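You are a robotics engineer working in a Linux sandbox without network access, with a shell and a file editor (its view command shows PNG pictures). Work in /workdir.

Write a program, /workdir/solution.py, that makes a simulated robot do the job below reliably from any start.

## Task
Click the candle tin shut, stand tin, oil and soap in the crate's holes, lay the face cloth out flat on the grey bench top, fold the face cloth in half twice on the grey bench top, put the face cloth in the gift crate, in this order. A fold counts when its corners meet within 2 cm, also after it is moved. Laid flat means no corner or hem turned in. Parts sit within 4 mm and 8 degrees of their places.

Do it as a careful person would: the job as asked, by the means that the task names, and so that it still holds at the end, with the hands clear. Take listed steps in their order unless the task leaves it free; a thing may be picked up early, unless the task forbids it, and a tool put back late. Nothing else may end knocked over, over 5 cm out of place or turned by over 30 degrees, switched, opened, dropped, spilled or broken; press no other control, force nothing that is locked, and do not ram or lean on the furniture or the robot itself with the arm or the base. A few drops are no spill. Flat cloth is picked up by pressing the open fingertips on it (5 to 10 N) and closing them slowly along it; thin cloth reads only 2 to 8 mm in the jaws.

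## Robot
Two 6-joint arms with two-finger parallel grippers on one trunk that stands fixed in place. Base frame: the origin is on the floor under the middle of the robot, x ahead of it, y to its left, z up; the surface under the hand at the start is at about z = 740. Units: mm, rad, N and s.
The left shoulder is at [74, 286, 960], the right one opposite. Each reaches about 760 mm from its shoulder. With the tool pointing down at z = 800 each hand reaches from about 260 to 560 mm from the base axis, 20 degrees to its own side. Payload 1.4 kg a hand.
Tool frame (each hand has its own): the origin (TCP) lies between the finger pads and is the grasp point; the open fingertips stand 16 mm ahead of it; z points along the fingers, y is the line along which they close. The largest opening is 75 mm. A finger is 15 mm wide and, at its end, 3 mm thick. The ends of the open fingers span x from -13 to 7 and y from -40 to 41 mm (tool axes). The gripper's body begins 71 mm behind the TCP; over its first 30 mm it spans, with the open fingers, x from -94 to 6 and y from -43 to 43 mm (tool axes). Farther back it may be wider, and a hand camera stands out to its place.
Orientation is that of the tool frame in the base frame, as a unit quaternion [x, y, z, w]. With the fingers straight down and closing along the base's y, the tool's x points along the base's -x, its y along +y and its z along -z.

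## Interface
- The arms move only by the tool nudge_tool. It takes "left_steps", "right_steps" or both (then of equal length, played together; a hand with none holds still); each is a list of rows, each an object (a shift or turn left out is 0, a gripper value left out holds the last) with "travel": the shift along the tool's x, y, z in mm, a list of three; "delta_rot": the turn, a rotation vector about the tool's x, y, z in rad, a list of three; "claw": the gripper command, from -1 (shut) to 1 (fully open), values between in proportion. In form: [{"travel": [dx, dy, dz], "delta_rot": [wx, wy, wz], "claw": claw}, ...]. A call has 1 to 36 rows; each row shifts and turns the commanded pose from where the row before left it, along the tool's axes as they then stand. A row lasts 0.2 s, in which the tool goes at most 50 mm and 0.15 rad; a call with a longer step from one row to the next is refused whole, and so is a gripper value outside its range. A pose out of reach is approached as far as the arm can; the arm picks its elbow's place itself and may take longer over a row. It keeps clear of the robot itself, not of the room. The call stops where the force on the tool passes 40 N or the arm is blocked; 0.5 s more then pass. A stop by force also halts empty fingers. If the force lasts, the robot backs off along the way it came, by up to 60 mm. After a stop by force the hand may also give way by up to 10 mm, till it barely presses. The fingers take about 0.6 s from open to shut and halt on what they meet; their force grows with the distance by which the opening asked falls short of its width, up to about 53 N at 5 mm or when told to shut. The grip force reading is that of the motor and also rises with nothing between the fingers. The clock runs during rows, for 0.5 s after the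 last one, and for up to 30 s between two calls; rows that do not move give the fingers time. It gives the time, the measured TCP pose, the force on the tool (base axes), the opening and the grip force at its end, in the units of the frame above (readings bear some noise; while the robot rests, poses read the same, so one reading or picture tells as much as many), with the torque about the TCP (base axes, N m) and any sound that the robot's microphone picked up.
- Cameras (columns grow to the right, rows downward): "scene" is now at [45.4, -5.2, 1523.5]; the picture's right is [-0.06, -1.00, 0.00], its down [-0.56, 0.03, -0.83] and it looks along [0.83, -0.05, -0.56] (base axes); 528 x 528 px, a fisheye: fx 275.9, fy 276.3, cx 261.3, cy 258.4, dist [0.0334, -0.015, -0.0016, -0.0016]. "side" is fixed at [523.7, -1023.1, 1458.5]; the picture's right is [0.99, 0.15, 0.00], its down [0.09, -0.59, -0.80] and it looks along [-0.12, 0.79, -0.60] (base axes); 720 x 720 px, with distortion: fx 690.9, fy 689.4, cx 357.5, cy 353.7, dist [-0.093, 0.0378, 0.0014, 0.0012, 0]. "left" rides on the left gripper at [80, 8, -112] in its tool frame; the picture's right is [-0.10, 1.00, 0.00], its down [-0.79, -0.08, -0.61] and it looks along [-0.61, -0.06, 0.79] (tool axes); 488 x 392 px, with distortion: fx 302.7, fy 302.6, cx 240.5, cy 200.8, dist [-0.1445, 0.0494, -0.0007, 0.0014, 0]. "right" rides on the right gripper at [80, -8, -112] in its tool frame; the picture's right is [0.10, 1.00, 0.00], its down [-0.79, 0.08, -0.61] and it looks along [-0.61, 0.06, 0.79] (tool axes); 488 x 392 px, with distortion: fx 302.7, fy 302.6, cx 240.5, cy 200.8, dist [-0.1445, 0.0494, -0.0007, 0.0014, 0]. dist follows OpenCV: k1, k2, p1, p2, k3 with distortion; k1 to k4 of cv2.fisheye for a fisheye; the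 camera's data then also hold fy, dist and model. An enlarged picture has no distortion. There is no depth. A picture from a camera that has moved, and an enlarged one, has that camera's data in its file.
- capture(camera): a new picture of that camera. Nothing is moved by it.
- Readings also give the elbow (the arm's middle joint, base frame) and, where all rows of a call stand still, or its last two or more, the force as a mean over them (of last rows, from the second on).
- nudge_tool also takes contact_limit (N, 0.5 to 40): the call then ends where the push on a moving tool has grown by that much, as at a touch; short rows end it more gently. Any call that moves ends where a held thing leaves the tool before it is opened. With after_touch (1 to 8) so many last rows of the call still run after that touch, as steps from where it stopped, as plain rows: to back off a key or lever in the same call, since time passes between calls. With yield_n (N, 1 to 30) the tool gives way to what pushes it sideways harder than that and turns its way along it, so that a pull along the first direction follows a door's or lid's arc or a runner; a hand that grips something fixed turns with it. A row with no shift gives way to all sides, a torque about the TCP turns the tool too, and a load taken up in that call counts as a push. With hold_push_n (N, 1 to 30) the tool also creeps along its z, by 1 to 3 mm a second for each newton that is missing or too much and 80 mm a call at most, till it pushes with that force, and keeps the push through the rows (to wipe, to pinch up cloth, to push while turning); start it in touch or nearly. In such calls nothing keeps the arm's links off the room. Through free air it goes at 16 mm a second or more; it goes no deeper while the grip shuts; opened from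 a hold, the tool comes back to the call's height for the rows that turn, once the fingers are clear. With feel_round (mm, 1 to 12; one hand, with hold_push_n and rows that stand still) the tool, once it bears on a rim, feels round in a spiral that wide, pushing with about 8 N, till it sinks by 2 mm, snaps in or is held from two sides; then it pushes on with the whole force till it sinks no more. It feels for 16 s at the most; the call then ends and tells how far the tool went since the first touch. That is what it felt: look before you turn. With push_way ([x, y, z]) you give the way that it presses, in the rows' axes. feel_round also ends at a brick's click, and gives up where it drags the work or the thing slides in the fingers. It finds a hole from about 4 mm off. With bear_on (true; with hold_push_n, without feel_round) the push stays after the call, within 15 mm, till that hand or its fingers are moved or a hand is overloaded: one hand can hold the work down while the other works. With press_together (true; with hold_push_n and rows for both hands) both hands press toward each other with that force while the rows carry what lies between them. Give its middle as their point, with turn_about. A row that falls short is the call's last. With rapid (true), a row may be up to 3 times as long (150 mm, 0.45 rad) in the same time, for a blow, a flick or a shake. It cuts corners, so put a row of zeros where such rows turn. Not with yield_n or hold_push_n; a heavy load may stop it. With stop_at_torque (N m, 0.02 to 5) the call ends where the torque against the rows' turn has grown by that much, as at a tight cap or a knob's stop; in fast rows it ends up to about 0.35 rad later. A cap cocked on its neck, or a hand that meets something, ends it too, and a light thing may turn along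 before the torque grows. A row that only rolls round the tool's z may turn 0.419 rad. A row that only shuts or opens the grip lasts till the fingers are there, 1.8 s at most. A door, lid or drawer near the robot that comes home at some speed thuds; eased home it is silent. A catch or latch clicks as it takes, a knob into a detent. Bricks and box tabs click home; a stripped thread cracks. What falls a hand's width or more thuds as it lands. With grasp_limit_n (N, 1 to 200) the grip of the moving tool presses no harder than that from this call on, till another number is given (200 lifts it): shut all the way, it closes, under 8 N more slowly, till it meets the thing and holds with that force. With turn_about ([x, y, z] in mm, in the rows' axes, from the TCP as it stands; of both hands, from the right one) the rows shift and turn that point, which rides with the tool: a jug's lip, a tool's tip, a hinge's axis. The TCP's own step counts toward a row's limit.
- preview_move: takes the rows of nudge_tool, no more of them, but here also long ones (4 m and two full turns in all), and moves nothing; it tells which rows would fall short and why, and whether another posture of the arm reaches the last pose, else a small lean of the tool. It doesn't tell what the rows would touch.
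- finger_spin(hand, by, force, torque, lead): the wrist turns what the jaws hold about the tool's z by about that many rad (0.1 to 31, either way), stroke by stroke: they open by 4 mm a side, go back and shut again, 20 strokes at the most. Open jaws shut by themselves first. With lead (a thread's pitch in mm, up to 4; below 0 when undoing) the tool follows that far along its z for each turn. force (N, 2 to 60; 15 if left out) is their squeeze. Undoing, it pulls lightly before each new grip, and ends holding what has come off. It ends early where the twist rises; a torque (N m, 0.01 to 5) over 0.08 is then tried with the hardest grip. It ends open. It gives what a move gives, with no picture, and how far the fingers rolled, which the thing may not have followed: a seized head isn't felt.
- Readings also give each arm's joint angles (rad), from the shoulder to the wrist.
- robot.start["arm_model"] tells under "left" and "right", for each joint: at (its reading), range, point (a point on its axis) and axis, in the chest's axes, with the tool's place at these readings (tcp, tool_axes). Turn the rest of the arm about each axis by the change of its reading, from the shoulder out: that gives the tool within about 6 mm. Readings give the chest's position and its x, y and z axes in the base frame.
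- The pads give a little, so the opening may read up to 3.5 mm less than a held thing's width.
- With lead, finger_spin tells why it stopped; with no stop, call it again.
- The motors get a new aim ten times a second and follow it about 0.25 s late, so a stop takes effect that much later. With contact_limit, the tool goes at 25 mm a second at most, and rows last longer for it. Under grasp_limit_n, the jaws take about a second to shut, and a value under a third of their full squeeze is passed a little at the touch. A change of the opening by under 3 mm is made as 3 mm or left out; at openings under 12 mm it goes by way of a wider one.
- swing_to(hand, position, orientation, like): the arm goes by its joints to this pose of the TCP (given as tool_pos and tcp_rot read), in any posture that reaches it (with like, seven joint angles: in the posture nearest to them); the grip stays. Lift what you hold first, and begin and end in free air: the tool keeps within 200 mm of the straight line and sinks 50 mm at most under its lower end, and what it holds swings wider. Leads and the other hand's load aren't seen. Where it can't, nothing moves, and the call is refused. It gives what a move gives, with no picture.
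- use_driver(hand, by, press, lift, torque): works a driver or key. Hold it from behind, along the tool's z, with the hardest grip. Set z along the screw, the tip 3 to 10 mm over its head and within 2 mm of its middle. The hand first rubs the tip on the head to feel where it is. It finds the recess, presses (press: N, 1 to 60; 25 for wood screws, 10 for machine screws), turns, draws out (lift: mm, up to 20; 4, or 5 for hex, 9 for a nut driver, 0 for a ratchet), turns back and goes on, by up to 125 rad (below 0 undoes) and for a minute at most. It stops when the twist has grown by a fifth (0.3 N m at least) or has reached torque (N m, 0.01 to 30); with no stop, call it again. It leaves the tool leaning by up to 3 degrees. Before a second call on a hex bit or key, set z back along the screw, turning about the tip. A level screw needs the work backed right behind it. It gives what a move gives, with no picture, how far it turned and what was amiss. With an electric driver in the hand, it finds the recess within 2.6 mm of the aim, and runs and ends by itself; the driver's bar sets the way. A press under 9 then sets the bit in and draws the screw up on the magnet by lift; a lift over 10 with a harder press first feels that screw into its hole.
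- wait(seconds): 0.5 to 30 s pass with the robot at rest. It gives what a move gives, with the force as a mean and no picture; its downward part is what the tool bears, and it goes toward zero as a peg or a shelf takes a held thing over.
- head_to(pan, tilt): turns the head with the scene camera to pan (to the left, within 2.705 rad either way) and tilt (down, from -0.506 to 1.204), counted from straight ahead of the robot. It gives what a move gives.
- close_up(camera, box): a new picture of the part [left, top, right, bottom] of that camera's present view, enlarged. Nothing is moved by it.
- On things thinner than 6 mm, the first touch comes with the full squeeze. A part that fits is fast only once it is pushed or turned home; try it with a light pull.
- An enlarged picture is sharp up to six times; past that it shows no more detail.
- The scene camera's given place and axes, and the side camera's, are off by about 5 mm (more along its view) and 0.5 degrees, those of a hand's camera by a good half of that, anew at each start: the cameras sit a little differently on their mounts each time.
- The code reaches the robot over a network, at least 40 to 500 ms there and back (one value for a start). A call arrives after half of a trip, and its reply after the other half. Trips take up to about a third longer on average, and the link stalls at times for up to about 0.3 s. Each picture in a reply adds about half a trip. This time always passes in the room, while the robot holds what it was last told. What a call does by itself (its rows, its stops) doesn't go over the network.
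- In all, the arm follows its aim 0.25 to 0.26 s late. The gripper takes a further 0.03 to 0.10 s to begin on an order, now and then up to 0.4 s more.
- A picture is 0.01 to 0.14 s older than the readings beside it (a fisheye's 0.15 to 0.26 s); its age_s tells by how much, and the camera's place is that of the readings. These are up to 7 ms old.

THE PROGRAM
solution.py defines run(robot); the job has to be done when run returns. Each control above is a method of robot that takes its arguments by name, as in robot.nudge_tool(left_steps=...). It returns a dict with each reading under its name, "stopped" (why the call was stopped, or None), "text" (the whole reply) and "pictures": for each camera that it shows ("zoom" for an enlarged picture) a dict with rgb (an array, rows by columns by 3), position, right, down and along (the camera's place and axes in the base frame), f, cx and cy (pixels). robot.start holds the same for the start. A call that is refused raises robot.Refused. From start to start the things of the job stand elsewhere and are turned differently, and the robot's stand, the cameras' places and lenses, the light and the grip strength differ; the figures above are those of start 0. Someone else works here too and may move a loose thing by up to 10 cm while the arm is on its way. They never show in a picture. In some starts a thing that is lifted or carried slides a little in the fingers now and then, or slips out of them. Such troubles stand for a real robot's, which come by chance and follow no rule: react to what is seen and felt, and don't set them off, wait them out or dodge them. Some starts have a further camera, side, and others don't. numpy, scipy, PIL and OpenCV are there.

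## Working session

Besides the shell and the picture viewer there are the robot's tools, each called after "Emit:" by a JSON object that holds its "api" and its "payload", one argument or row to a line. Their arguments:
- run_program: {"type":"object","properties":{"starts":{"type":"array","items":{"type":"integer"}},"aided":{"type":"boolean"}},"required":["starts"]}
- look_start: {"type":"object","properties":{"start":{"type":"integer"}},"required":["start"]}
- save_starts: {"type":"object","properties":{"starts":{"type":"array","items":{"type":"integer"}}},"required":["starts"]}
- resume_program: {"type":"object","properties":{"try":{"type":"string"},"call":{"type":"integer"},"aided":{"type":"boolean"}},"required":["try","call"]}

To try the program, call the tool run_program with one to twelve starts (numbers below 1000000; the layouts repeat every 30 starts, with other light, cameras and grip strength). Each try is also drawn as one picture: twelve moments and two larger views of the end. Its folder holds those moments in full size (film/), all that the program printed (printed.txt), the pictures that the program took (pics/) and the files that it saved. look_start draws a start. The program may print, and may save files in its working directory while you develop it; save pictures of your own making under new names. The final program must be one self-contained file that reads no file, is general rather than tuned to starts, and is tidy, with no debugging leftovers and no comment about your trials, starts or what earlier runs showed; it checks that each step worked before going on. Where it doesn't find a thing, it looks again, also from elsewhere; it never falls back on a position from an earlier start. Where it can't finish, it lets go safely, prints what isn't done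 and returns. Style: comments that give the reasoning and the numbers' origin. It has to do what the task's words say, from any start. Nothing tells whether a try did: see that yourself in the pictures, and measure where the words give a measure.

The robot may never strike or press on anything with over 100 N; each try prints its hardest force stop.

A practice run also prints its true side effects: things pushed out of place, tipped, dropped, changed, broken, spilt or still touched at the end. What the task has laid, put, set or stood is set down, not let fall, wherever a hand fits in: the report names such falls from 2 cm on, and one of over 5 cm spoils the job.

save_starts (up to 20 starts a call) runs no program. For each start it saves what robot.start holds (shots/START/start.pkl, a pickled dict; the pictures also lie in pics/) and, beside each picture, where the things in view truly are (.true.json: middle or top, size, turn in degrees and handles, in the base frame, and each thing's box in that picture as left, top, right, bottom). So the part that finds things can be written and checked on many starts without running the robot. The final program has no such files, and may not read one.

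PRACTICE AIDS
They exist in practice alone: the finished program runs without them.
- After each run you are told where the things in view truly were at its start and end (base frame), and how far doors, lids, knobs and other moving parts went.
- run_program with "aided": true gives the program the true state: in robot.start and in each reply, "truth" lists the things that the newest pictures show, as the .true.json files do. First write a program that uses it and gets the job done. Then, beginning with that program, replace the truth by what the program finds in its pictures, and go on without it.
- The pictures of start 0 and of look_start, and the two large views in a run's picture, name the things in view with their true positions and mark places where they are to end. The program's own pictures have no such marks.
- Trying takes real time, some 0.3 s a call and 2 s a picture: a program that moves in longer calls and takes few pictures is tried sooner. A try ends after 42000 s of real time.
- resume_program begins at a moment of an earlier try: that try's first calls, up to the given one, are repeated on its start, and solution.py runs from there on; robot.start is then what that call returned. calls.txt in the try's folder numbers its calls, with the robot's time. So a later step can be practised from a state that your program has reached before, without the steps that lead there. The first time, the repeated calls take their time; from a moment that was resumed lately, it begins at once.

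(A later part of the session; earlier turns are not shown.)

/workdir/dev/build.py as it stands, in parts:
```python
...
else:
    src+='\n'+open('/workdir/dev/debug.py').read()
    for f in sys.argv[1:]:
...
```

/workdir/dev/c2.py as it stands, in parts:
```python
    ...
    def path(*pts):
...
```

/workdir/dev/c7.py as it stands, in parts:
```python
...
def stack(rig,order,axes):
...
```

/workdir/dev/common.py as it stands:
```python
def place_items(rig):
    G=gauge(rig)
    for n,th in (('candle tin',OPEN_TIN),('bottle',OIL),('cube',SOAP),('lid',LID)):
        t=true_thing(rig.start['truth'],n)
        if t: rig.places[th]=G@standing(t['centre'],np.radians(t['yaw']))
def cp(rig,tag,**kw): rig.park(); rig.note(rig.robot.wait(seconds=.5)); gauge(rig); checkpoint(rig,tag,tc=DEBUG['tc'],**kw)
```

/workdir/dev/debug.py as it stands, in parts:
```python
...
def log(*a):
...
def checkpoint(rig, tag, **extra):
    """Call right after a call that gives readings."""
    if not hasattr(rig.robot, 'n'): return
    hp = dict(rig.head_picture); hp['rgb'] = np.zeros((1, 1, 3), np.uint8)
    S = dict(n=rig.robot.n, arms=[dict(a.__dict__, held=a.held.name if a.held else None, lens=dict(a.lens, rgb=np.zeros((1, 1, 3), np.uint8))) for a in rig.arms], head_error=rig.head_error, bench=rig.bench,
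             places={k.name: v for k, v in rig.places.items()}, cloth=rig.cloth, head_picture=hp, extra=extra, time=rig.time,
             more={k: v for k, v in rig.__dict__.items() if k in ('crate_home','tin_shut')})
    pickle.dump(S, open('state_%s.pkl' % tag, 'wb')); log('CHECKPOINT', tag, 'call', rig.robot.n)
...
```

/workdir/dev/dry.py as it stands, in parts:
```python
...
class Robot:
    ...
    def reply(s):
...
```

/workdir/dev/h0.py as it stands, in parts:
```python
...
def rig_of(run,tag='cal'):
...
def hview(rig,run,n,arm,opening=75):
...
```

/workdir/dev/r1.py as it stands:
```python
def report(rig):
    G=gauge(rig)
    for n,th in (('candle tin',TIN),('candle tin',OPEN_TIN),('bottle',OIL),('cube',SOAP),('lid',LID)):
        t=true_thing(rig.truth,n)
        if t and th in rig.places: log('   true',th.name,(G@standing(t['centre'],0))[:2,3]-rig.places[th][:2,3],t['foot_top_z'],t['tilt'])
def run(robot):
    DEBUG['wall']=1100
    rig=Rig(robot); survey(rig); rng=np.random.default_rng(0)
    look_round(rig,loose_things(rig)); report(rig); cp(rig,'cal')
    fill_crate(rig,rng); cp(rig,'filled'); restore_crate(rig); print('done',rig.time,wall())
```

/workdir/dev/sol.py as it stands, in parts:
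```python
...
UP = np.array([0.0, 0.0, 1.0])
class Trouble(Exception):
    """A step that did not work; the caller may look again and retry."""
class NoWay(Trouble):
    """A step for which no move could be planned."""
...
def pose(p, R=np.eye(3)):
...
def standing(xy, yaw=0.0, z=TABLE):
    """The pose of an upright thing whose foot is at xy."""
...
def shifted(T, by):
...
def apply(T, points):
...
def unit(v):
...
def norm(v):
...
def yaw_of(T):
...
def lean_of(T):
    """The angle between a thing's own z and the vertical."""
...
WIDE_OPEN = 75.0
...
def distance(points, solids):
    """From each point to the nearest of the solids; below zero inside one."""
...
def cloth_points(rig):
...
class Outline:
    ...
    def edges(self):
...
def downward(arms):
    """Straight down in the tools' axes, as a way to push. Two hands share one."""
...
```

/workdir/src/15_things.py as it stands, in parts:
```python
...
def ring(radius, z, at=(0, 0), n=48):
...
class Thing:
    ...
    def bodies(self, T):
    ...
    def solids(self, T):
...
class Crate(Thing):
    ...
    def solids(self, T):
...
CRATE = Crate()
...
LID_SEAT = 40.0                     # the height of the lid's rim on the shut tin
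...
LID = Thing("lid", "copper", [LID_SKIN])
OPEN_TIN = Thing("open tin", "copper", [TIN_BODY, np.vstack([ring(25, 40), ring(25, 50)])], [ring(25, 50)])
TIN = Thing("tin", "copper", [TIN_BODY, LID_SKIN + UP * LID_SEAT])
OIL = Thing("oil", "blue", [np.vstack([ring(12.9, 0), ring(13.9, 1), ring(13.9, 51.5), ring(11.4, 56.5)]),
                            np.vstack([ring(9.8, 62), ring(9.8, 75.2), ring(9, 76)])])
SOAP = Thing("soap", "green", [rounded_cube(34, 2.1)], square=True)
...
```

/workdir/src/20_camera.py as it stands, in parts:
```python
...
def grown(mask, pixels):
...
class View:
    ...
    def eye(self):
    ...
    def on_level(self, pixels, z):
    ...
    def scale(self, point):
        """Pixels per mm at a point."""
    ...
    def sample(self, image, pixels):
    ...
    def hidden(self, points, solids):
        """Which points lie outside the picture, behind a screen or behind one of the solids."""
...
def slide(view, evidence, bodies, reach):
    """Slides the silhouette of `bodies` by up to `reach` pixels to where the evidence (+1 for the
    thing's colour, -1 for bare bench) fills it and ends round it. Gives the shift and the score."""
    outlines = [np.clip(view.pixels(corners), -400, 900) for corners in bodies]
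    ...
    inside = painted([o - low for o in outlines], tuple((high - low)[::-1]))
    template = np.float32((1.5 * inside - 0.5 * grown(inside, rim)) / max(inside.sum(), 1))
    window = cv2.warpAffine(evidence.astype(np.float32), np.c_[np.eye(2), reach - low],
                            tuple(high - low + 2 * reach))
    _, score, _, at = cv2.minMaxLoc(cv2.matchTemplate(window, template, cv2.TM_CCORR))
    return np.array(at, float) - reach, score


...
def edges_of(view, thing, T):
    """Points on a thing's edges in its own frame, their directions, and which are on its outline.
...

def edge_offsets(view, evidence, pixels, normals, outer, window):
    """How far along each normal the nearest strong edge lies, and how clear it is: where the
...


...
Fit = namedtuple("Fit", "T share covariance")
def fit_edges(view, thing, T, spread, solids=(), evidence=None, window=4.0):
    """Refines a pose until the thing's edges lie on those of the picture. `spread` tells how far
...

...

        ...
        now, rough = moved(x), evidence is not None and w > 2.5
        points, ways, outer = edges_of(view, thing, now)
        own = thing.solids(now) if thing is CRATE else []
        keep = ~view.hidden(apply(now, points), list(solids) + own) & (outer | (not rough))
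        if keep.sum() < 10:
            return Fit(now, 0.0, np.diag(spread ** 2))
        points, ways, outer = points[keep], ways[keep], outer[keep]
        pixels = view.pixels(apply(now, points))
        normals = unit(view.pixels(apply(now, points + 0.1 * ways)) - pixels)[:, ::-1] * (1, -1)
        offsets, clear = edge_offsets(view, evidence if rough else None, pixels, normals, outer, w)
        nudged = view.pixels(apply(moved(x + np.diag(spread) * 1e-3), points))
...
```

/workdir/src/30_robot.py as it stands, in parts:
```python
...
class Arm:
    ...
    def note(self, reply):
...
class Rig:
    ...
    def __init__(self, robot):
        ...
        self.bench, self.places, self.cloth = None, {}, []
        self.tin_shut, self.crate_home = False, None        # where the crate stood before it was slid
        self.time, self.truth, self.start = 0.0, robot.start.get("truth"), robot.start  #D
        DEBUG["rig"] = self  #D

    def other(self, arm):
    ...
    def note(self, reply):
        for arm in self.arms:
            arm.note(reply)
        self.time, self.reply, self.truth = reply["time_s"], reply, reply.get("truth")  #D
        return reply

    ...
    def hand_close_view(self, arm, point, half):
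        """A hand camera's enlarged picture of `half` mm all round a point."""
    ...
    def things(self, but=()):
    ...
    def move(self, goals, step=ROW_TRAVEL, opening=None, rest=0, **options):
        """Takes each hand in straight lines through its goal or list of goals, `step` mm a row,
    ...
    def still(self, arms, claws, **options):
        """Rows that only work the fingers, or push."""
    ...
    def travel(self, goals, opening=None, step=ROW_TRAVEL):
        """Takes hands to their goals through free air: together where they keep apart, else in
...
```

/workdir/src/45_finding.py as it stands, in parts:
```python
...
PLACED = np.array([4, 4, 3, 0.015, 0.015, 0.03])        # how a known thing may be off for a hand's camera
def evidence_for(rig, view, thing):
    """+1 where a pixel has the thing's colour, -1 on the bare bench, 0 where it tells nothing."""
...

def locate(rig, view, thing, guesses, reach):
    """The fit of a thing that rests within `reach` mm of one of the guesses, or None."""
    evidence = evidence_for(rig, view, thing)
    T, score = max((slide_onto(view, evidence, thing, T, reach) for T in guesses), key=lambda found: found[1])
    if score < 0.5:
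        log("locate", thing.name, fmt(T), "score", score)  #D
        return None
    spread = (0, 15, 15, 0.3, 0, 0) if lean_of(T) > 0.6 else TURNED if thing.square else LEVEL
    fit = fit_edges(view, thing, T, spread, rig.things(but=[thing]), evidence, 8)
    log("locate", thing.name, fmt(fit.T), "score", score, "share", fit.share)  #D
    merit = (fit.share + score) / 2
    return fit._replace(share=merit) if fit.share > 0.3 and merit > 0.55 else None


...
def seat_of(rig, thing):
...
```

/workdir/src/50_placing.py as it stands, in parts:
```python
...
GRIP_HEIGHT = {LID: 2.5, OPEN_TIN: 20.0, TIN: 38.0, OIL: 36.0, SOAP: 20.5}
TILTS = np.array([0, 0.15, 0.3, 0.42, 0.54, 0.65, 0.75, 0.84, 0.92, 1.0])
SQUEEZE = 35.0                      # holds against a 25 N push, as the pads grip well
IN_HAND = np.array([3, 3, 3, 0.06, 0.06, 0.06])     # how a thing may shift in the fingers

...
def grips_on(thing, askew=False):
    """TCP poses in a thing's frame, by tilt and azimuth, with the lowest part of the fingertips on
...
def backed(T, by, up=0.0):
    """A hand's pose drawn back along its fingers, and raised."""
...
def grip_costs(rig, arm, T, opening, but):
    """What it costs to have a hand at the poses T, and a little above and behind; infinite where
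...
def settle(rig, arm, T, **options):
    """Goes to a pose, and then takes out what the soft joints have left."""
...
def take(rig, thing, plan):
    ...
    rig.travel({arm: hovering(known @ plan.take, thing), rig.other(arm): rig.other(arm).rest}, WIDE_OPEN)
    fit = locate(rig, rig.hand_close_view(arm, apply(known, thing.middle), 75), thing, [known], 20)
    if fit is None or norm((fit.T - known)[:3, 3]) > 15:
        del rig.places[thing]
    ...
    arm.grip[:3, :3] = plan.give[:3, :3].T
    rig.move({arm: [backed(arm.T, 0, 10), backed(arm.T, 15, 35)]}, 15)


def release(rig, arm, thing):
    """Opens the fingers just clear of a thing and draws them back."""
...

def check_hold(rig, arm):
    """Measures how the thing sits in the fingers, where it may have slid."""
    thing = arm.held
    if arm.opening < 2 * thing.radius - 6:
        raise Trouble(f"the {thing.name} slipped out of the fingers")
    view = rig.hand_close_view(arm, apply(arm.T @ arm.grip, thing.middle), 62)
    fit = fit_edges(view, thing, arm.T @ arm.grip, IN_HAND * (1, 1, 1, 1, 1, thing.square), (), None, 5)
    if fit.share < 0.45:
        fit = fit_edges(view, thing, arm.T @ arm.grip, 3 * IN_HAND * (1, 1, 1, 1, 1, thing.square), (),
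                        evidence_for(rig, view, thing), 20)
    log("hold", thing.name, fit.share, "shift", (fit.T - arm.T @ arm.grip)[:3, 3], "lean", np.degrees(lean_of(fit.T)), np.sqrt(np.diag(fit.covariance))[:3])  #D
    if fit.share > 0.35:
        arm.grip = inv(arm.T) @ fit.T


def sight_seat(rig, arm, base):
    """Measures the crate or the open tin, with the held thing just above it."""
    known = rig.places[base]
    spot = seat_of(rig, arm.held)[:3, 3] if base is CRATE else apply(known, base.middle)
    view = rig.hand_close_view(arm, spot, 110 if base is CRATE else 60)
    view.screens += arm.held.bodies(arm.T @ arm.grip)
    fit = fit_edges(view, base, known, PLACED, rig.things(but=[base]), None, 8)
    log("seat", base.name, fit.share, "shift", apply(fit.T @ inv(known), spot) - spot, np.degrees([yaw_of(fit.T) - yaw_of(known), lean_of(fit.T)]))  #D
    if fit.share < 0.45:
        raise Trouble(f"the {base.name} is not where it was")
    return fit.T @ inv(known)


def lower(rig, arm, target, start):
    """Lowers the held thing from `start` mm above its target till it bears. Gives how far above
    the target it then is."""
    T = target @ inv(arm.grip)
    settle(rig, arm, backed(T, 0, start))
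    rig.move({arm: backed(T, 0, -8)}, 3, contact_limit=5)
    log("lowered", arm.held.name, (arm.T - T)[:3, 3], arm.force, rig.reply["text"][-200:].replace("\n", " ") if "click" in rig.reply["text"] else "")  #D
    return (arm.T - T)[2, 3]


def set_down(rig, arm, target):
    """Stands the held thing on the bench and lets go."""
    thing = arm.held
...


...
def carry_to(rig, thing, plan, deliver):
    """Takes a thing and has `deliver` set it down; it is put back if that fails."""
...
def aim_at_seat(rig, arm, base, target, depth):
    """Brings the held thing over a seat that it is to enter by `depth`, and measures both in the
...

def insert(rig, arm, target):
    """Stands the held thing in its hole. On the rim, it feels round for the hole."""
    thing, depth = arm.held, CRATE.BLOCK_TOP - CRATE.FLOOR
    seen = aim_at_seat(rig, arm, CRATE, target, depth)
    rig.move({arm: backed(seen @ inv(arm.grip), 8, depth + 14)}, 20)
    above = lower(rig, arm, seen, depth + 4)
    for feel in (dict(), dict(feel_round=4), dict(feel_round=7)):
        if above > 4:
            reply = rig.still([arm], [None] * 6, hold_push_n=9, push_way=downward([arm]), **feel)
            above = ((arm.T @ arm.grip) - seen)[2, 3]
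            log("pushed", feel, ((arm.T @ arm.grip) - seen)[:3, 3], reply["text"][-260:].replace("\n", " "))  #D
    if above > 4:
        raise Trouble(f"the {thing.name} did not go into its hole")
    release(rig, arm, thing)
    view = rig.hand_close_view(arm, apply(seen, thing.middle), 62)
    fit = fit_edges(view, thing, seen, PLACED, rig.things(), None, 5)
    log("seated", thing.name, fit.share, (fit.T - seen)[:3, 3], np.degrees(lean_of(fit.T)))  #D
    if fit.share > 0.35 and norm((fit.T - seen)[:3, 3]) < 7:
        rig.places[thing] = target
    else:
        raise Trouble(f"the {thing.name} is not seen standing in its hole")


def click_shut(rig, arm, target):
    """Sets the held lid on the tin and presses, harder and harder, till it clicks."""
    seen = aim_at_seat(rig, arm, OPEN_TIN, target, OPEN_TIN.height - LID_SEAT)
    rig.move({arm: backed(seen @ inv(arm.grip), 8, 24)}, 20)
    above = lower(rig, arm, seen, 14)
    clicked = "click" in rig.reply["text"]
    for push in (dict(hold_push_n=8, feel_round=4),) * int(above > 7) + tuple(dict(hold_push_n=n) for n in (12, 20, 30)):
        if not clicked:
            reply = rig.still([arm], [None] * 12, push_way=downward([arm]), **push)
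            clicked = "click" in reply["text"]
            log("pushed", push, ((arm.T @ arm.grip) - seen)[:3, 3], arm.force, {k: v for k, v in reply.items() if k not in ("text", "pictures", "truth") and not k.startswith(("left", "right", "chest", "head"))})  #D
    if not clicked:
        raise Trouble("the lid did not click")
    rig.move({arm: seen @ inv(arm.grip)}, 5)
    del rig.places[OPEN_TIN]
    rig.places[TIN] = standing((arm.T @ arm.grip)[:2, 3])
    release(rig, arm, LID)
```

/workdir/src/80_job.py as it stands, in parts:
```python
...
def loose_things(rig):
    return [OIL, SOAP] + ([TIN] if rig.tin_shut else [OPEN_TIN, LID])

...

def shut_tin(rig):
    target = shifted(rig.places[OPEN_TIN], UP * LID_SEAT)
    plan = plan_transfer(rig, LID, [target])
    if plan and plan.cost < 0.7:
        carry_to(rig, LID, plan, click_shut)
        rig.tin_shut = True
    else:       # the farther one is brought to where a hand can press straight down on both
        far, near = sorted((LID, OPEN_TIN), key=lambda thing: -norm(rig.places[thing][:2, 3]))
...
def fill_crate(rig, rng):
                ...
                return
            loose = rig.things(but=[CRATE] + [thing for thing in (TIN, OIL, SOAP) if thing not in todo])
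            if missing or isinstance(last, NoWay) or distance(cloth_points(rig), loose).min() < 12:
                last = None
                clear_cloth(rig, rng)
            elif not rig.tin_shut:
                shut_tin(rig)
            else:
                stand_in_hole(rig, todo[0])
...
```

```bash
cd /workdir && python3 - <<'E'
import re
def sub(f,a,b,n=1):
    s=open(f).read(); assert s.count(a)>=1,(f,a); open(f,'w').write(s.replace(a,b) if n==0 else s.replace(a,b,n))
sub('src/15_things.py','np.vstack([ring(25, 40), ring(25, 50)])], [ring(25, 50)])','np.vstack([ring(25.8, 40), ring(25.8, 49.5)])], [ring(23.85, 50)])')
sub('src/30_robot.py','''        self.tin_shut, self.crate_home = False, None        # where the crate stood before it was slid
''','''        self.lid_on, self.tin_shut, self.heard = False, False, ""
        self.crate_home = None                  # where the crate stood before it was slid
''')
sub('src/30_robot.py','''            arm.note(reply)
        self.time,''','''            arm.note(reply)
        self.heard += str(reply.get("heard", ""))
        self.time,''')
sub('dev/debug.py',"('crate_home','tin_shut')","('crate_home','tin_shut','lid_on','heard')")
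sub('src/20_camera.py','''def edge_offsets(''','''def visible_edges(view, thing, T, solids):
    """The edge points that show, in the thing's frame and in the picture, with their normals
    there, and which are on the outline."""
    points, ways, outer = edges_of(view, thing, T)
    keep = ~view.hidden(apply(T, points), list(solids) + (thing.solids(T) if thing is CRATE else []))
    pixels = view.pixels(apply(T, points[keep]))
    normals = unit(view.pixels(apply(T, points[keep] + 0.1 * ways[keep])) - pixels)[:, ::-1] * (1, -1)
    return points[keep], pixels, normals, outer[keep]


def snap_edges(view, thing, T, solids, reach):
    """The pose, level with T and within about `reach` mm of it, with the most of its edges on the
    picture's. A fit alone would take one edge of a thin wall for the other."""
    points, pixels, normals, _ = visible_edges(view, thing, T, solids)
    if len(points) < 10:
        return T
    middle, light = apply(T, points.mean(0)), cv2.GaussianBlur(np.log(view.rgb.mean(2) + 8), (0, 0), 1.2)
    steps = np.linspace(-reach, reach, 41) * view.scale(middle)
    shifts = np.stack(np.meshgrid(steps, steps), -1).reshape(-1, 1, 2)
    slopes = abs((view.sample(np.dstack(np.gradient(light)[::-1]), pixels + shifts) * normals).sum(-1))
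    best = shifts[np.argmax((slopes / (slopes + 0.03)).mean(1)), 0]
    return shifted(T, view.on_level(view.pixels(middle) + best, middle[2]) - middle)


def edge_offsets(''')
sub('src/20_camera.py','''        points, ways, outer = edges_of(view, thing, now)
        own = thing.solids(now) if thing is CRATE else []
        keep = ~view.hidden(apply(now, points), list(solids) + own) & (outer | (not rough))
        if keep.sum() < 10:
            return Fit(now, 0.0, np.diag(spread ** 2))
        points, ways, outer = points[keep], ways[keep], outer[keep]
        pixels = view.pixels(apply(now, points))
        normals = unit(view.pixels(apply(now, points + 0.1 * ways)) - pixels)[:, ::-1] * (1, -1)
''','''        edges = visible_edges(view, thing, now, solids)
        points, pixels, normals, outer = [column[edges[-1] | (not rough)] for column in edges]
        if len(points) < 10:
            return Fit(now, 0.0, np.diag(spread ** 2))
''')
f='src/45_finding.py'
sub(f,'''def locate(rig, view, thing, guesses, reach):
    """The fit of a thing that rests within `reach` mm of one of the guesses, or None."""''','''def locate(rig, view, thing, guesses, reach, height=0.0):
    """The fit of a thing that rests within `reach` mm of one of the guesses, or None. Close up, its
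    size also tells its height, which may seem off by `height` mm."""''')
sub(f,'''    if score < 0.5:
        log(''','''    if score < 0.4:
        log(''')
sub(f,'''    fit = fit_edges(view, thing, T, spread, rig.things(but=[thing]), evidence, 8)''','''    spread = np.add(spread, height * np.r_[abs(T[2, :3]), 0, 0, 0])
    fit = fit_edges(view, thing, T, spread, rig.things(but=[thing]), evidence, 8)''')
sub(f,'''    return fit._replace(share=merit) if fit.share > 0.3 and merit > 0.55 else None''','''    return fit._replace(share=merit) if fit.share > 0.27 and merit > 0.52 else None''')
sub('src/20_camera.py','''    template = np.float32((1.5 * inside - 0.5 * grown(inside, rim)) / max(inside.sum(), 1))
    window = cv2.warpAffine(evidence.astype(np.float32), np.c_[np.eye(2), reach - low],
                            tuple(high - low + 2 * reach))
''','''    window, shown = [cv2.warpAffine(image.astype(np.float32), np.c_[np.eye(2), reach - low], tuple(high - low + 2 * reach))
                     for image in (evidence, ~view.screened)]
    area = max((inside * shown[reach:-reach, reach:-reach]).sum(), 0.3 * inside.sum(), 1)
    template = np.float32((1.5 * inside - 0.5 * grown(inside, rim)) / area)
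''')
f='src/50_placing.py'
sub(f,'IN_HAND = np.array([3, 3, 3, 0.06, 0.06, 0.06])     # how a thing may shift in the fingers','IN_HAND = np.array([3, 3, 3, 0.02, 0.03, 0.03])     # how a thing may shift in the fingers')
sub(f,'''thing, [known], 20)
    if fit is None or norm((fit.T - known)[:3, 3]) > 15:''','''thing, [known], 20, 4)
    if fit is None or norm((fit.T - known)[:3, 3]) > 16:''')
sub(f,'''    rig.move({arm: [backed(arm.T, 0, 10), backed(arm.T, 15, 35)]}, 15)
''','''    rig.move({arm: [backed(arm.T, 0, 10), backed(arm.T, 15, 35)]}, 15)
    check_hold(rig, arm)
''')
s=open(f).read()
a=s.index('def check_hold'); b=s.index('def set_down')
s=s[:a]+'''def check_hold(rig, arm):
    """Measures how the thing sits in the fingers, where it may have slid or swung."""
    thing, T = arm.held, arm.T @ arm.grip
    if arm.opening < 2 * thing.radius - 6:
        raise Trouble(f"the {thing.name} slipped out of the fingers")
    view = rig.hand_close_view(arm, apply(T, thing.middle), 62)
    if thing is LID and OPEN_TIN in rig.places:     # copper before copper shows no outline
        view.screens += [apply(rig.places[OPEN_TIN], 1.15 * hull) for hull in OPEN_TIN.hulls]
    evidence, spread = evidence_for(rig, view, thing), IN_HAND * (1, 1, 1, 1, 1, thing.square)
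    fit = max([fit_edges(view, thing, T, spread, (), None, 2.5), fit_edges(view, thing, T, spread, (), evidence, 13),
               fit_edges(view, thing, T, 4 * spread, (), evidence, 20)],
              key=lambda fit: fit.share - 0.01 * norm((fit.T - T)[:3, 3]) - 0.5 * lean_of(inv(T) @ fit.T))
    log("hold", thing.name, fit.share, "shift", (fit.T - T)[:3, 3], "lean", np.degrees(lean_of(fit.T)), np.sqrt(np.diag(fit.covariance))[:3])  #D
    if fit.share > 0.35:
        arm.grip = inv(arm.T) @ fit.T


def sight_seat(rig, arm, base):
    """Measures the crate or the open tin, with the held thing just above it. Gives the small move
    from where it is known to be to where this hand sees it."""
    known, others = rig.places[base], rig.things(but=[base])
    spot = seat_of(rig, arm.held)[:3, 3] if base is CRATE else apply(known, base.middle)
    view = rig.hand_close_view(arm, spot, 130 if base is CRATE else 60)
    view.screens += arm.held.bodies(arm.T @ arm.grip)
    if base is CRATE:
        fit = fit_edges(view, base, snap_edges(view, base, known, others, 10), PLACED, others, None, 4)
    else:
        fit = locate(rig, view, base, [known], 14, 3)
    if fit is None or fit.share < 0.45:
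        raise Trouble(f"the {base.name} is not where it was")
    seen = fit.T if base is CRATE else pose(fit.T[:3, 3], known[:3, :3])
    log("seat", base.name, fit.share, "shift", apply(seen @ inv(known), spot) - spot, np.degrees([yaw_of(fit.T) - yaw_of(known), lean_of(fit.T)]))  #D
    return seen @ inv(known)


def lower(rig, arm, target, start):
    """Lowers the held thing from `start` mm above its target till it bears. Gives how far above
    the target it then is."""
    T = target @ inv(arm.grip)
    settle(rig, arm, backed(T, 0, start), contact_limit=12)
    rig.move({arm: backed(T, 0, -8)}, 3, contact_limit=5)
    log("lowered", arm.held.name, (arm.T - T)[:3, 3], arm.force, rig.heard)  #D
    return (arm.T - T)[2, 3]


def feel_in(rig, arm, target, above, enough):
    """Pushes the held thing lightly into its seat; where it bears on the rim, it feels round."""
    for feel in (dict(), dict(feel_round=4), dict(feel_round=7)):
        if above > enough:
            rig.still([arm], [None] * 6, hold_push_n=8, push_way=downward([arm]), **feel)
            above = (arm.T @ arm.grip - target)[2, 3]
            log("pushed", feel, ((arm.T @ arm.grip) - target)[:3, 3], arm.force, rig.reply["stopped"], rig.heard)  #D
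    if above > enough:
        raise Trouble(f"the {arm.held.name} did not go into its place")


'''+s[b:]
a=s.index('def insert(')
s=s[:a]+'''def insert(rig, arm, target):
    """Stands the held thing in its hole, and looks that it is there."""
    thing, depth = arm.held, CRATE.BLOCK_TOP - CRATE.FLOOR
    seen = aim_at_seat(rig, arm, CRATE, target, depth)
    rig.move({arm: backed(seen @ inv(arm.grip), 8, depth + 14)}, 20)
    feel_in(rig, arm, seen, lower(rig, arm, seen, depth + 4), 4)
    release(rig, arm, thing)
    view, others = rig.hand_close_view(arm, apply(seen, thing.middle), 62), rig.things(but=[CRATE])
    fit = fit_edges(view, thing, seen, PLACED, others + CRATE.solids(seen @ inv(target) @ rig.places[CRATE]), None, 4)
    log("seated", thing.name, fit.share, (fit.T - seen)[:3, 3], np.degrees(lean_of(fit.T)))  #D
    if fit.share < 0.3 or norm((fit.T - seen)[:3, 3]) > 7:
        raise Trouble(f"the {thing.name} is not seen standing in its hole")
    rig.places[thing] = target


def put_lid_on(rig, arm, target):
    """Sets the held lid on the tin. It slides on to within 3 mm of its seat."""
    seen = aim_at_seat(rig, arm, OPEN_TIN, target, OPEN_TIN.height - LID_SEAT)
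    rig.move({arm: backed(seen @ inv(arm.grip), 8, 24)}, 20)
    rig.heard = ""
    feel_in(rig, arm, seen, lower(rig, arm, seen, 14), 4.5)
    rig.lid_on, rig.tin_shut, rig.places[TIN] = True, "snap" in rig.heard, rig.places.pop(OPEN_TIN)
    release(rig, arm, LID)


def press_lid(rig):
    """Presses the middle of the lid with the shut fingers, harder and harder, till it clicks. In
    the open fingers it would slide at about 18 N."""
    known, presses = rig.places[TIN], shifted(grips_on(LID), UP * (TIN.height - GRIP_HEIGHT[LID]))
    costs = np.array([grip_costs(rig, arm, known @ presses, WIDE_OPEN, [TIN]) + TILTS[:, None] for arm in rig.arms])
    if not np.isfinite(costs.min()):
        raise NoWay("no hand can press on the lid")
    k, tilt, azimuth = np.unravel_index(np.argmin(costs), costs.shape)
    arm, press = rig.arms[k], presses[tilt, azimuth]
    rig.travel({arm: backed(known @ press, 25, 12), rig.other(arm): rig.other(arm).rest}, WIDE_OPEN)
    fit = locate(rig, rig.hand_close_view(arm, apply(known, TIN.middle), 75), TIN, [known], 20, 4)
    if fit is None:
        del rig.places[TIN]
        raise Trouble("the tin is not where it was")
    T, rig.heard = pose(fit.T[:3, 3], known[:3, :3]) @ press, ""
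    rig.move({arm: backed(T, 0, 14)}, 20, 0.0, rest=2)
    rig.move({arm: backed(T, 0, -8)}, 4, contact_limit=5)
    for push in (14, 22, 30):
        if "snap" not in rig.heard:
            rig.still([arm], [None] * 10, hold_push_n=push, push_way=downward([arm]))
            log("pressed", push, (arm.T - T)[:3, 3], arm.force, rig.heard)  #D
    rig.move({arm: [backed(T, 0, 10), backed(T, 25, 12)]}, 15)
    rig.tin_shut = "snap" in rig.heard
    if not rig.tin_shut:        # it sits askew, so it is lifted and set on again
        rig.lid_on, rig.places[OPEN_TIN], rig.places[LID] = False, rig.places.pop(TIN), shifted(known, UP * LID_SEAT)
        raise Trouble("the lid did not click")
'''
open(f,'w').write(s)
f='src/80_job.py'
sub(f,'if rig.tin_shut else [OPEN_TIN, LID]','if rig.lid_on else [OPEN_TIN, LID]')
sub(f,'''def shut_tin(rig):
    target''','''def cover_tin(rig):
    target''')
sub(f,'''        carry_to(rig, LID, plan, click_shut)
        rig.tin_shut = True
''','''        carry_to(rig, LID, plan, put_lid_on)
''')
sub(f,'''            loose = rig.things(but=[CRATE] + [thing for thing in (TIN, OIL, SOAP) if thing not in todo])
            if missing or isinstance(last, NoWay) or distance(cloth_points(rig), loose).min() < 12:
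''','''            if missing or isinstance(last, NoWay):
''')
sub(f,'''            elif not rig.tin_shut:
                shut_tin(rig)
''','''            elif not rig.lid_on:
                cover_tin(rig)
            elif not rig.tin_shut:
                press_lid(rig)
''')
E
python3 dev/build.py --lib && python3 - <<'E'
import sys; sys.path.insert(0,'/workdir/dev')
from h0 import *
# offline check of locate with screens, and of the hold fit
for run,n,xy in (('028_start28',92,(226.1,-229)),('028_start0',92,(502.7,-86.8)),('028_start0',118,(502.7,-86.8)),('028_start3',71,(261,-357.5)),('028_start3',99,(338,-404.4))):
    rig=rig_of(run); arm=rig.arms[1]; rig.places.pop(LID); rig.places[OPEN_TIN]=standing(xy)
    v=hview(rig,run,n-1,1,55); arm.held=LID; arm.grip=inv(grips_on(LID)[0,0]); rig.hand_close_view=lambda *a:v
    check_hold(rig,arm)
    v=hview(rig,run,n,1,55)
    try: sight_seat(rig,arm,OPEN_TIN)
    except Trouble as t: print(t)
E
sed -n 1,40p dev/f1.py
```

```text
/workdir/dev/sol.py 2611 lines
   0.0 hold lid 0.84 shift [-2.1 -3.2  2. ] lean 0.83 [0.2 0.1 0.3]
   0.0 locate open tin [ 223.5 -226.2  739.9] [-0.5  0. ] score 1.12 share 0.52
   0.0 seat open tin 0.82 shift [-2.6  2.8 -0.1] [-0.5  0. ]
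   0.0 hold lid 0.75 shift [ 0.7 -1.   1.6] lean 0.38 [0.2 0.1 0.3]
   0.0 locate open tin [498.5 -84.  740.4] [-1.6  0. ] score 1.02 share 0.48
   0.0 seat open tin 0.75 shift [-4.2  2.8  0.4] [-1.6  0. ]
   0.0 hold lid 0.77 shift [-0.3  0.2  0.9] lean 0.15 [0.3 0.1 0.3]
   0.0 locate open tin [499.1 -84.4 740.5] [-0.9  0. ] score 1.04 share 0.47
   0.0 seat open tin 0.75 shift [-3.6  2.4  0.5] [-0.9  0. ]
   0.0 hold lid 0.73 shift [-2.5 -0.6  1.3] lean 0.51 [0.2 0.1 0.3]
   0.0 locate open tin [ 280.  -354.3  740. ] [0. 0.] score -0.57
the open tin is not where it was
   0.0 hold lid 0.76 shift [-2.1  0.1  1.8] lean 1.71 [0.2 0.1 0.3]
   0.0 locate open tin [ 335.6 -404.5  737.8] [0.1 0. ] score 1.13 share 0.42
   0.0 seat open tin 0.78 shift [-2.4 -0.1 -2.2] [0.1 0. ]
exec(open('/workdir/dev/mock.py').read())
DEBUG['ims']=[]
names={'tin':OPEN_TIN,'lid':LID,'bottle':OIL,'cube':SOAP}
for f in sorted(glob.glob('/workdir/runs/009_*/e4.pkl')):
    D=pickle.load(open(f,'rb')); s=int(f.split('start')[1].split('/')[0]); rig,l=mock_rig(s%30,True); rig.places={CRATE:D['crate']}; rig.bench=D['bench']; rig.head_error=D['head']
    G=D['crate']@inv(l[CRATE]); v=rig.head_view(D['scene']); print('==',s)
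    for n,th in names.items():
        print('  ',n,ints((G@l[th])[:2,3]),[ints(p[:2]-(G@l[th])[:2,3]) for p in sightings(rig,v,th)])
    for n,side,pic,Tc,T,tr in D['views']:
        th=names[n]; v=View(pic,Tc,rig.bench,[apply(T,h) for h in hand_hulls(75.)]); t=true_thing(tr,n); P=G@standing(t['centre'],np.radians(t['yaw']))
        rig.places={CRATE:D['crate'],**{k:G@l[k] for k in names.values()}}
        fit=locate(rig,v,th,postures(th,P[:2,3]+(20,-25),False),60)
        if fit: print('      err',fit.T[:2,3]-P[:2,3],np.degrees(wrap(yaw_of(fit.T)-yaw_of(P),np.pi/2)).round(1) if th.square else '')
import sys; sys.path.insert(0,'/workdir/dev'); from util import mont
mont(DEBUG['ims'][:20],'/workdir/dev/m1.png',4,390)
```

```bash
cd /workdir && python3 dev/build.py dev/common.py dev/r1.py
```

```text
/workdir/solution.py 2636 lines
```

Emit:
{"api": "run_program", "payload": {
  "starts": [0,3,13,24],
  "aided": true
}}

```text
start 0: the program ran to its end; ended at 299 s after 161 calls; force stops 0; side effects: none; picture: runs/029_start0/film.png
truly, at the start (base frame, mm): gift crate middle [620.0, -352.0, 760.0], turned 7.0 degrees; copper candle tin middle [496.0, -80.0, 765.0], turned -51.0 degrees; bath oil bottle middle [429.0, -222.0, 778.0], turned 119.0 degrees; soap cube middle [397.0, -542.0, 757.0], turned -177.0 degrees; copper tin lid middle [398.0, -325.0, 746.0], turned -107.0 degrees; face cloth middle [575.0, 29.0, 762.0], its own corners [[608.0, 85.0, 743.0], [513.0, 42.0, 743.0], [528.0, -123.0, 743.0], [637.0, 88.0, 743.0]], 32% lying open; grey bench top top [573.0, -50.0, 740.0], turned -90.0 degrees; gift crate top [583.0, -357.0, 745.0], turned 7.0 degrees
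truly, at the end (base frame, mm): gift crate middle [621.0, -352.0, 760.0], turned 7.0 degrees; copper candle tin middle [712.0, -279.0, 770.0], turned -15.0 degrees; bath oil bottle middle [720.0, -347.0, 783.0], turned 126.0 degrees; soap cube middle [397.0, -542.0, 757.0], turned -177.0 degrees; copper tin lid middle [712.0, -279.0, 791.0], turned -129.0 degrees; face cloth middle [456.0, 91.0, 753.0], its own corners [[483.0, 43.0, 742.0], [439.0, 226.0, 768.0], [423.0, 230.0, 743.0], [393.0, 37.0, 743.0]], 47% lying open; grey bench top top [573.0, -50.0, 740.0], turned -90.0 degrees; gift crate top [584.0, -357.0, 745.0], turned 7.0 degrees

start 3: the program ran to its end; ended at 340 s after 183 calls; force stops 0; side effects: none; picture: runs/029_start3/film.png
truly, at the start (base frame, mm): gift crate middle [523.0, -332.0, 760.0], turned 133.0 degrees; copper candle tin middle [259.0, -358.0, 765.0], turned -14.0 degrees; bath oil bottle middle [231.0, -285.0, 778.0], turned 8.0 degrees; soap cube middle [276.0, -484.0, 757.0], turned -59.0 degrees; copper tin lid middle [298.0, -268.0, 746.0], turned -83.0 degrees; face cloth middle [462.0, 2.0, 765.0], its own corners [[470.0, 77.0, 743.0], [416.0, -7.0, 743.0], [492.0, -147.0, 743.0], [484.0, 78.0, 743.0]], 28% lying open; gift crate top [549.0, -360.0, 745.0], turned 133.0 degrees
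truly, at the end (base frame, mm): gift crate middle [524.0, -331.0, 760.0], turned 133.0 degrees; copper candle tin middle [413.0, -300.0, 770.0], turned 52.0 degrees; bath oil bottle middle [463.0, -255.0, 783.0], turned 22.0 degrees; soap cube middle [280.0, -485.0, 757.0], turned -59.0 degrees; copper tin lid middle [413.0, -300.0, 791.0], turned -19.0 degrees; face cloth middle [462.0, 2.0, 765.0], its own corners [[470.0, 77.0, 743.0], [416.0, -7.0, 743.0], [492.0, -147.0, 743.0], [484.0, 78.0, 743.0]], 28% lying open; grey bench top top [473.0, 0.0, 740.0], turned -90.0 degrees; gift crate top [550.0, -359.0, 745.0], turned 133.0 degrees

start 13: the program ran to its end; ended at 239 s after 111 calls; force stops 0; side effects: none; picture: runs/029_start13/film.png
truly, at the start (base frame, mm): gift crate middle [630.0, -238.0, 760.0], turned -126.0 degrees; copper candle tin middle [512.0, 12.0, 765.0], turned -168.0 degrees; bath oil bottle middle [343.0, -402.0, 778.0], turned -151.0 degrees; soap cube middle [373.0, -312.0, 757.0], turned 54.0 degrees; copper tin lid middle [367.0, -204.0, 746.0], turned -159.0 degrees; face cloth middle [450.0, 103.0, 767.0], its own corners [[495.0, 150.0, 743.0], [397.0, 108.0, 743.0], [387.0, -40.0, 743.0], [522.0, 148.0, 743.0]], 28% lying open; grey bench top top [573.0, 50.0, 740.0], turned -90.0 degrees; gift crate top [652.0, -208.0, 745.0], turned -126.0 degrees
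truly, at the end (base frame, mm): gift crate middle [630.0, -238.0, 760.0], turned -126.0 degrees; copper candle tin middle [513.0, 9.0, 765.0], turned -166.0 degrees; bath oil bottle middle [343.0, -402.0, 778.0], turned -151.0 degrees; soap cube middle [373.0, -312.0, 757.0], turned 54.0 degrees; copper tin lid middle [513.0, 9.0, 788.0], turned -143.0 degrees; face cloth middle [428.0, 165.0, 752.0], its own corners [[474.0, 371.0, 751.0], [450.0, 99.0, 743.0], [370.0, 139.0, 743.0], [534.0, 89.0, 743.0]], 44% lying open; grey bench top top [573.0, 50.0, 740.0], turned -90.0 degrees; gift crate top [652.0, -208.0, 745.0], turned -126.0 degrees

start 24: the program ran to its end; ended at 272 s after 144 calls; force stops 0; side effects: none; picture: runs/029_start24/film.png
truly, at the start (base frame, mm): gift crate middle [711.0, -26.0, 760.0], turned -65.0 degrees; copper candle tin middle [319.0, 27.0, 765.0], turned 9.0 degrees; bath oil bottle middle [473.0, -190.0, 778.0], turned -10.0 degrees; soap cube middle [572.0, -288.0, 757.0], turned 57.0 degrees; copper tin lid middle [663.0, -267.0, 746.0], turned -39.0 degrees; face cloth middle [404.0, 92.0, 765.0], its own corners [[396.0, 156.0, 743.0], [360.0, 64.0, 743.0], [465.0, -54.0, 743.0], [411.0, 169.0, 743.0]], 30% lying open; gift crate top [696.0, 9.0, 745.0], turned -65.0 degrees
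truly, at the end (base frame, mm): gift crate middle [711.0, -26.0, 760.0], turned -65.0 degrees; copper candle tin middle [345.0, -20.0, 765.0], turned 11.0 degrees; bath oil bottle middle [473.0, -190.0, 778.0], turned -10.0 degrees; soap cube middle [572.0, -288.0, 757.0], turned 57.0 degrees; copper tin lid middle [349.0, -25.0, 792.0], turned -11.0 degrees; face cloth middle [380.0, 166.0, 752.0], its own corners [[410.0, -35.0, 758.0], [421.0, 187.0, 743.0], [298.0, 361.0, 744.0], [415.0, 137.0, 743.0]], 37% lying open; grey bench top top [440.0, 158.0, 740.0], turned -45.0 degrees; gift crate top [696.0, 9.0, 745.0], turned -65.0 degrees
```

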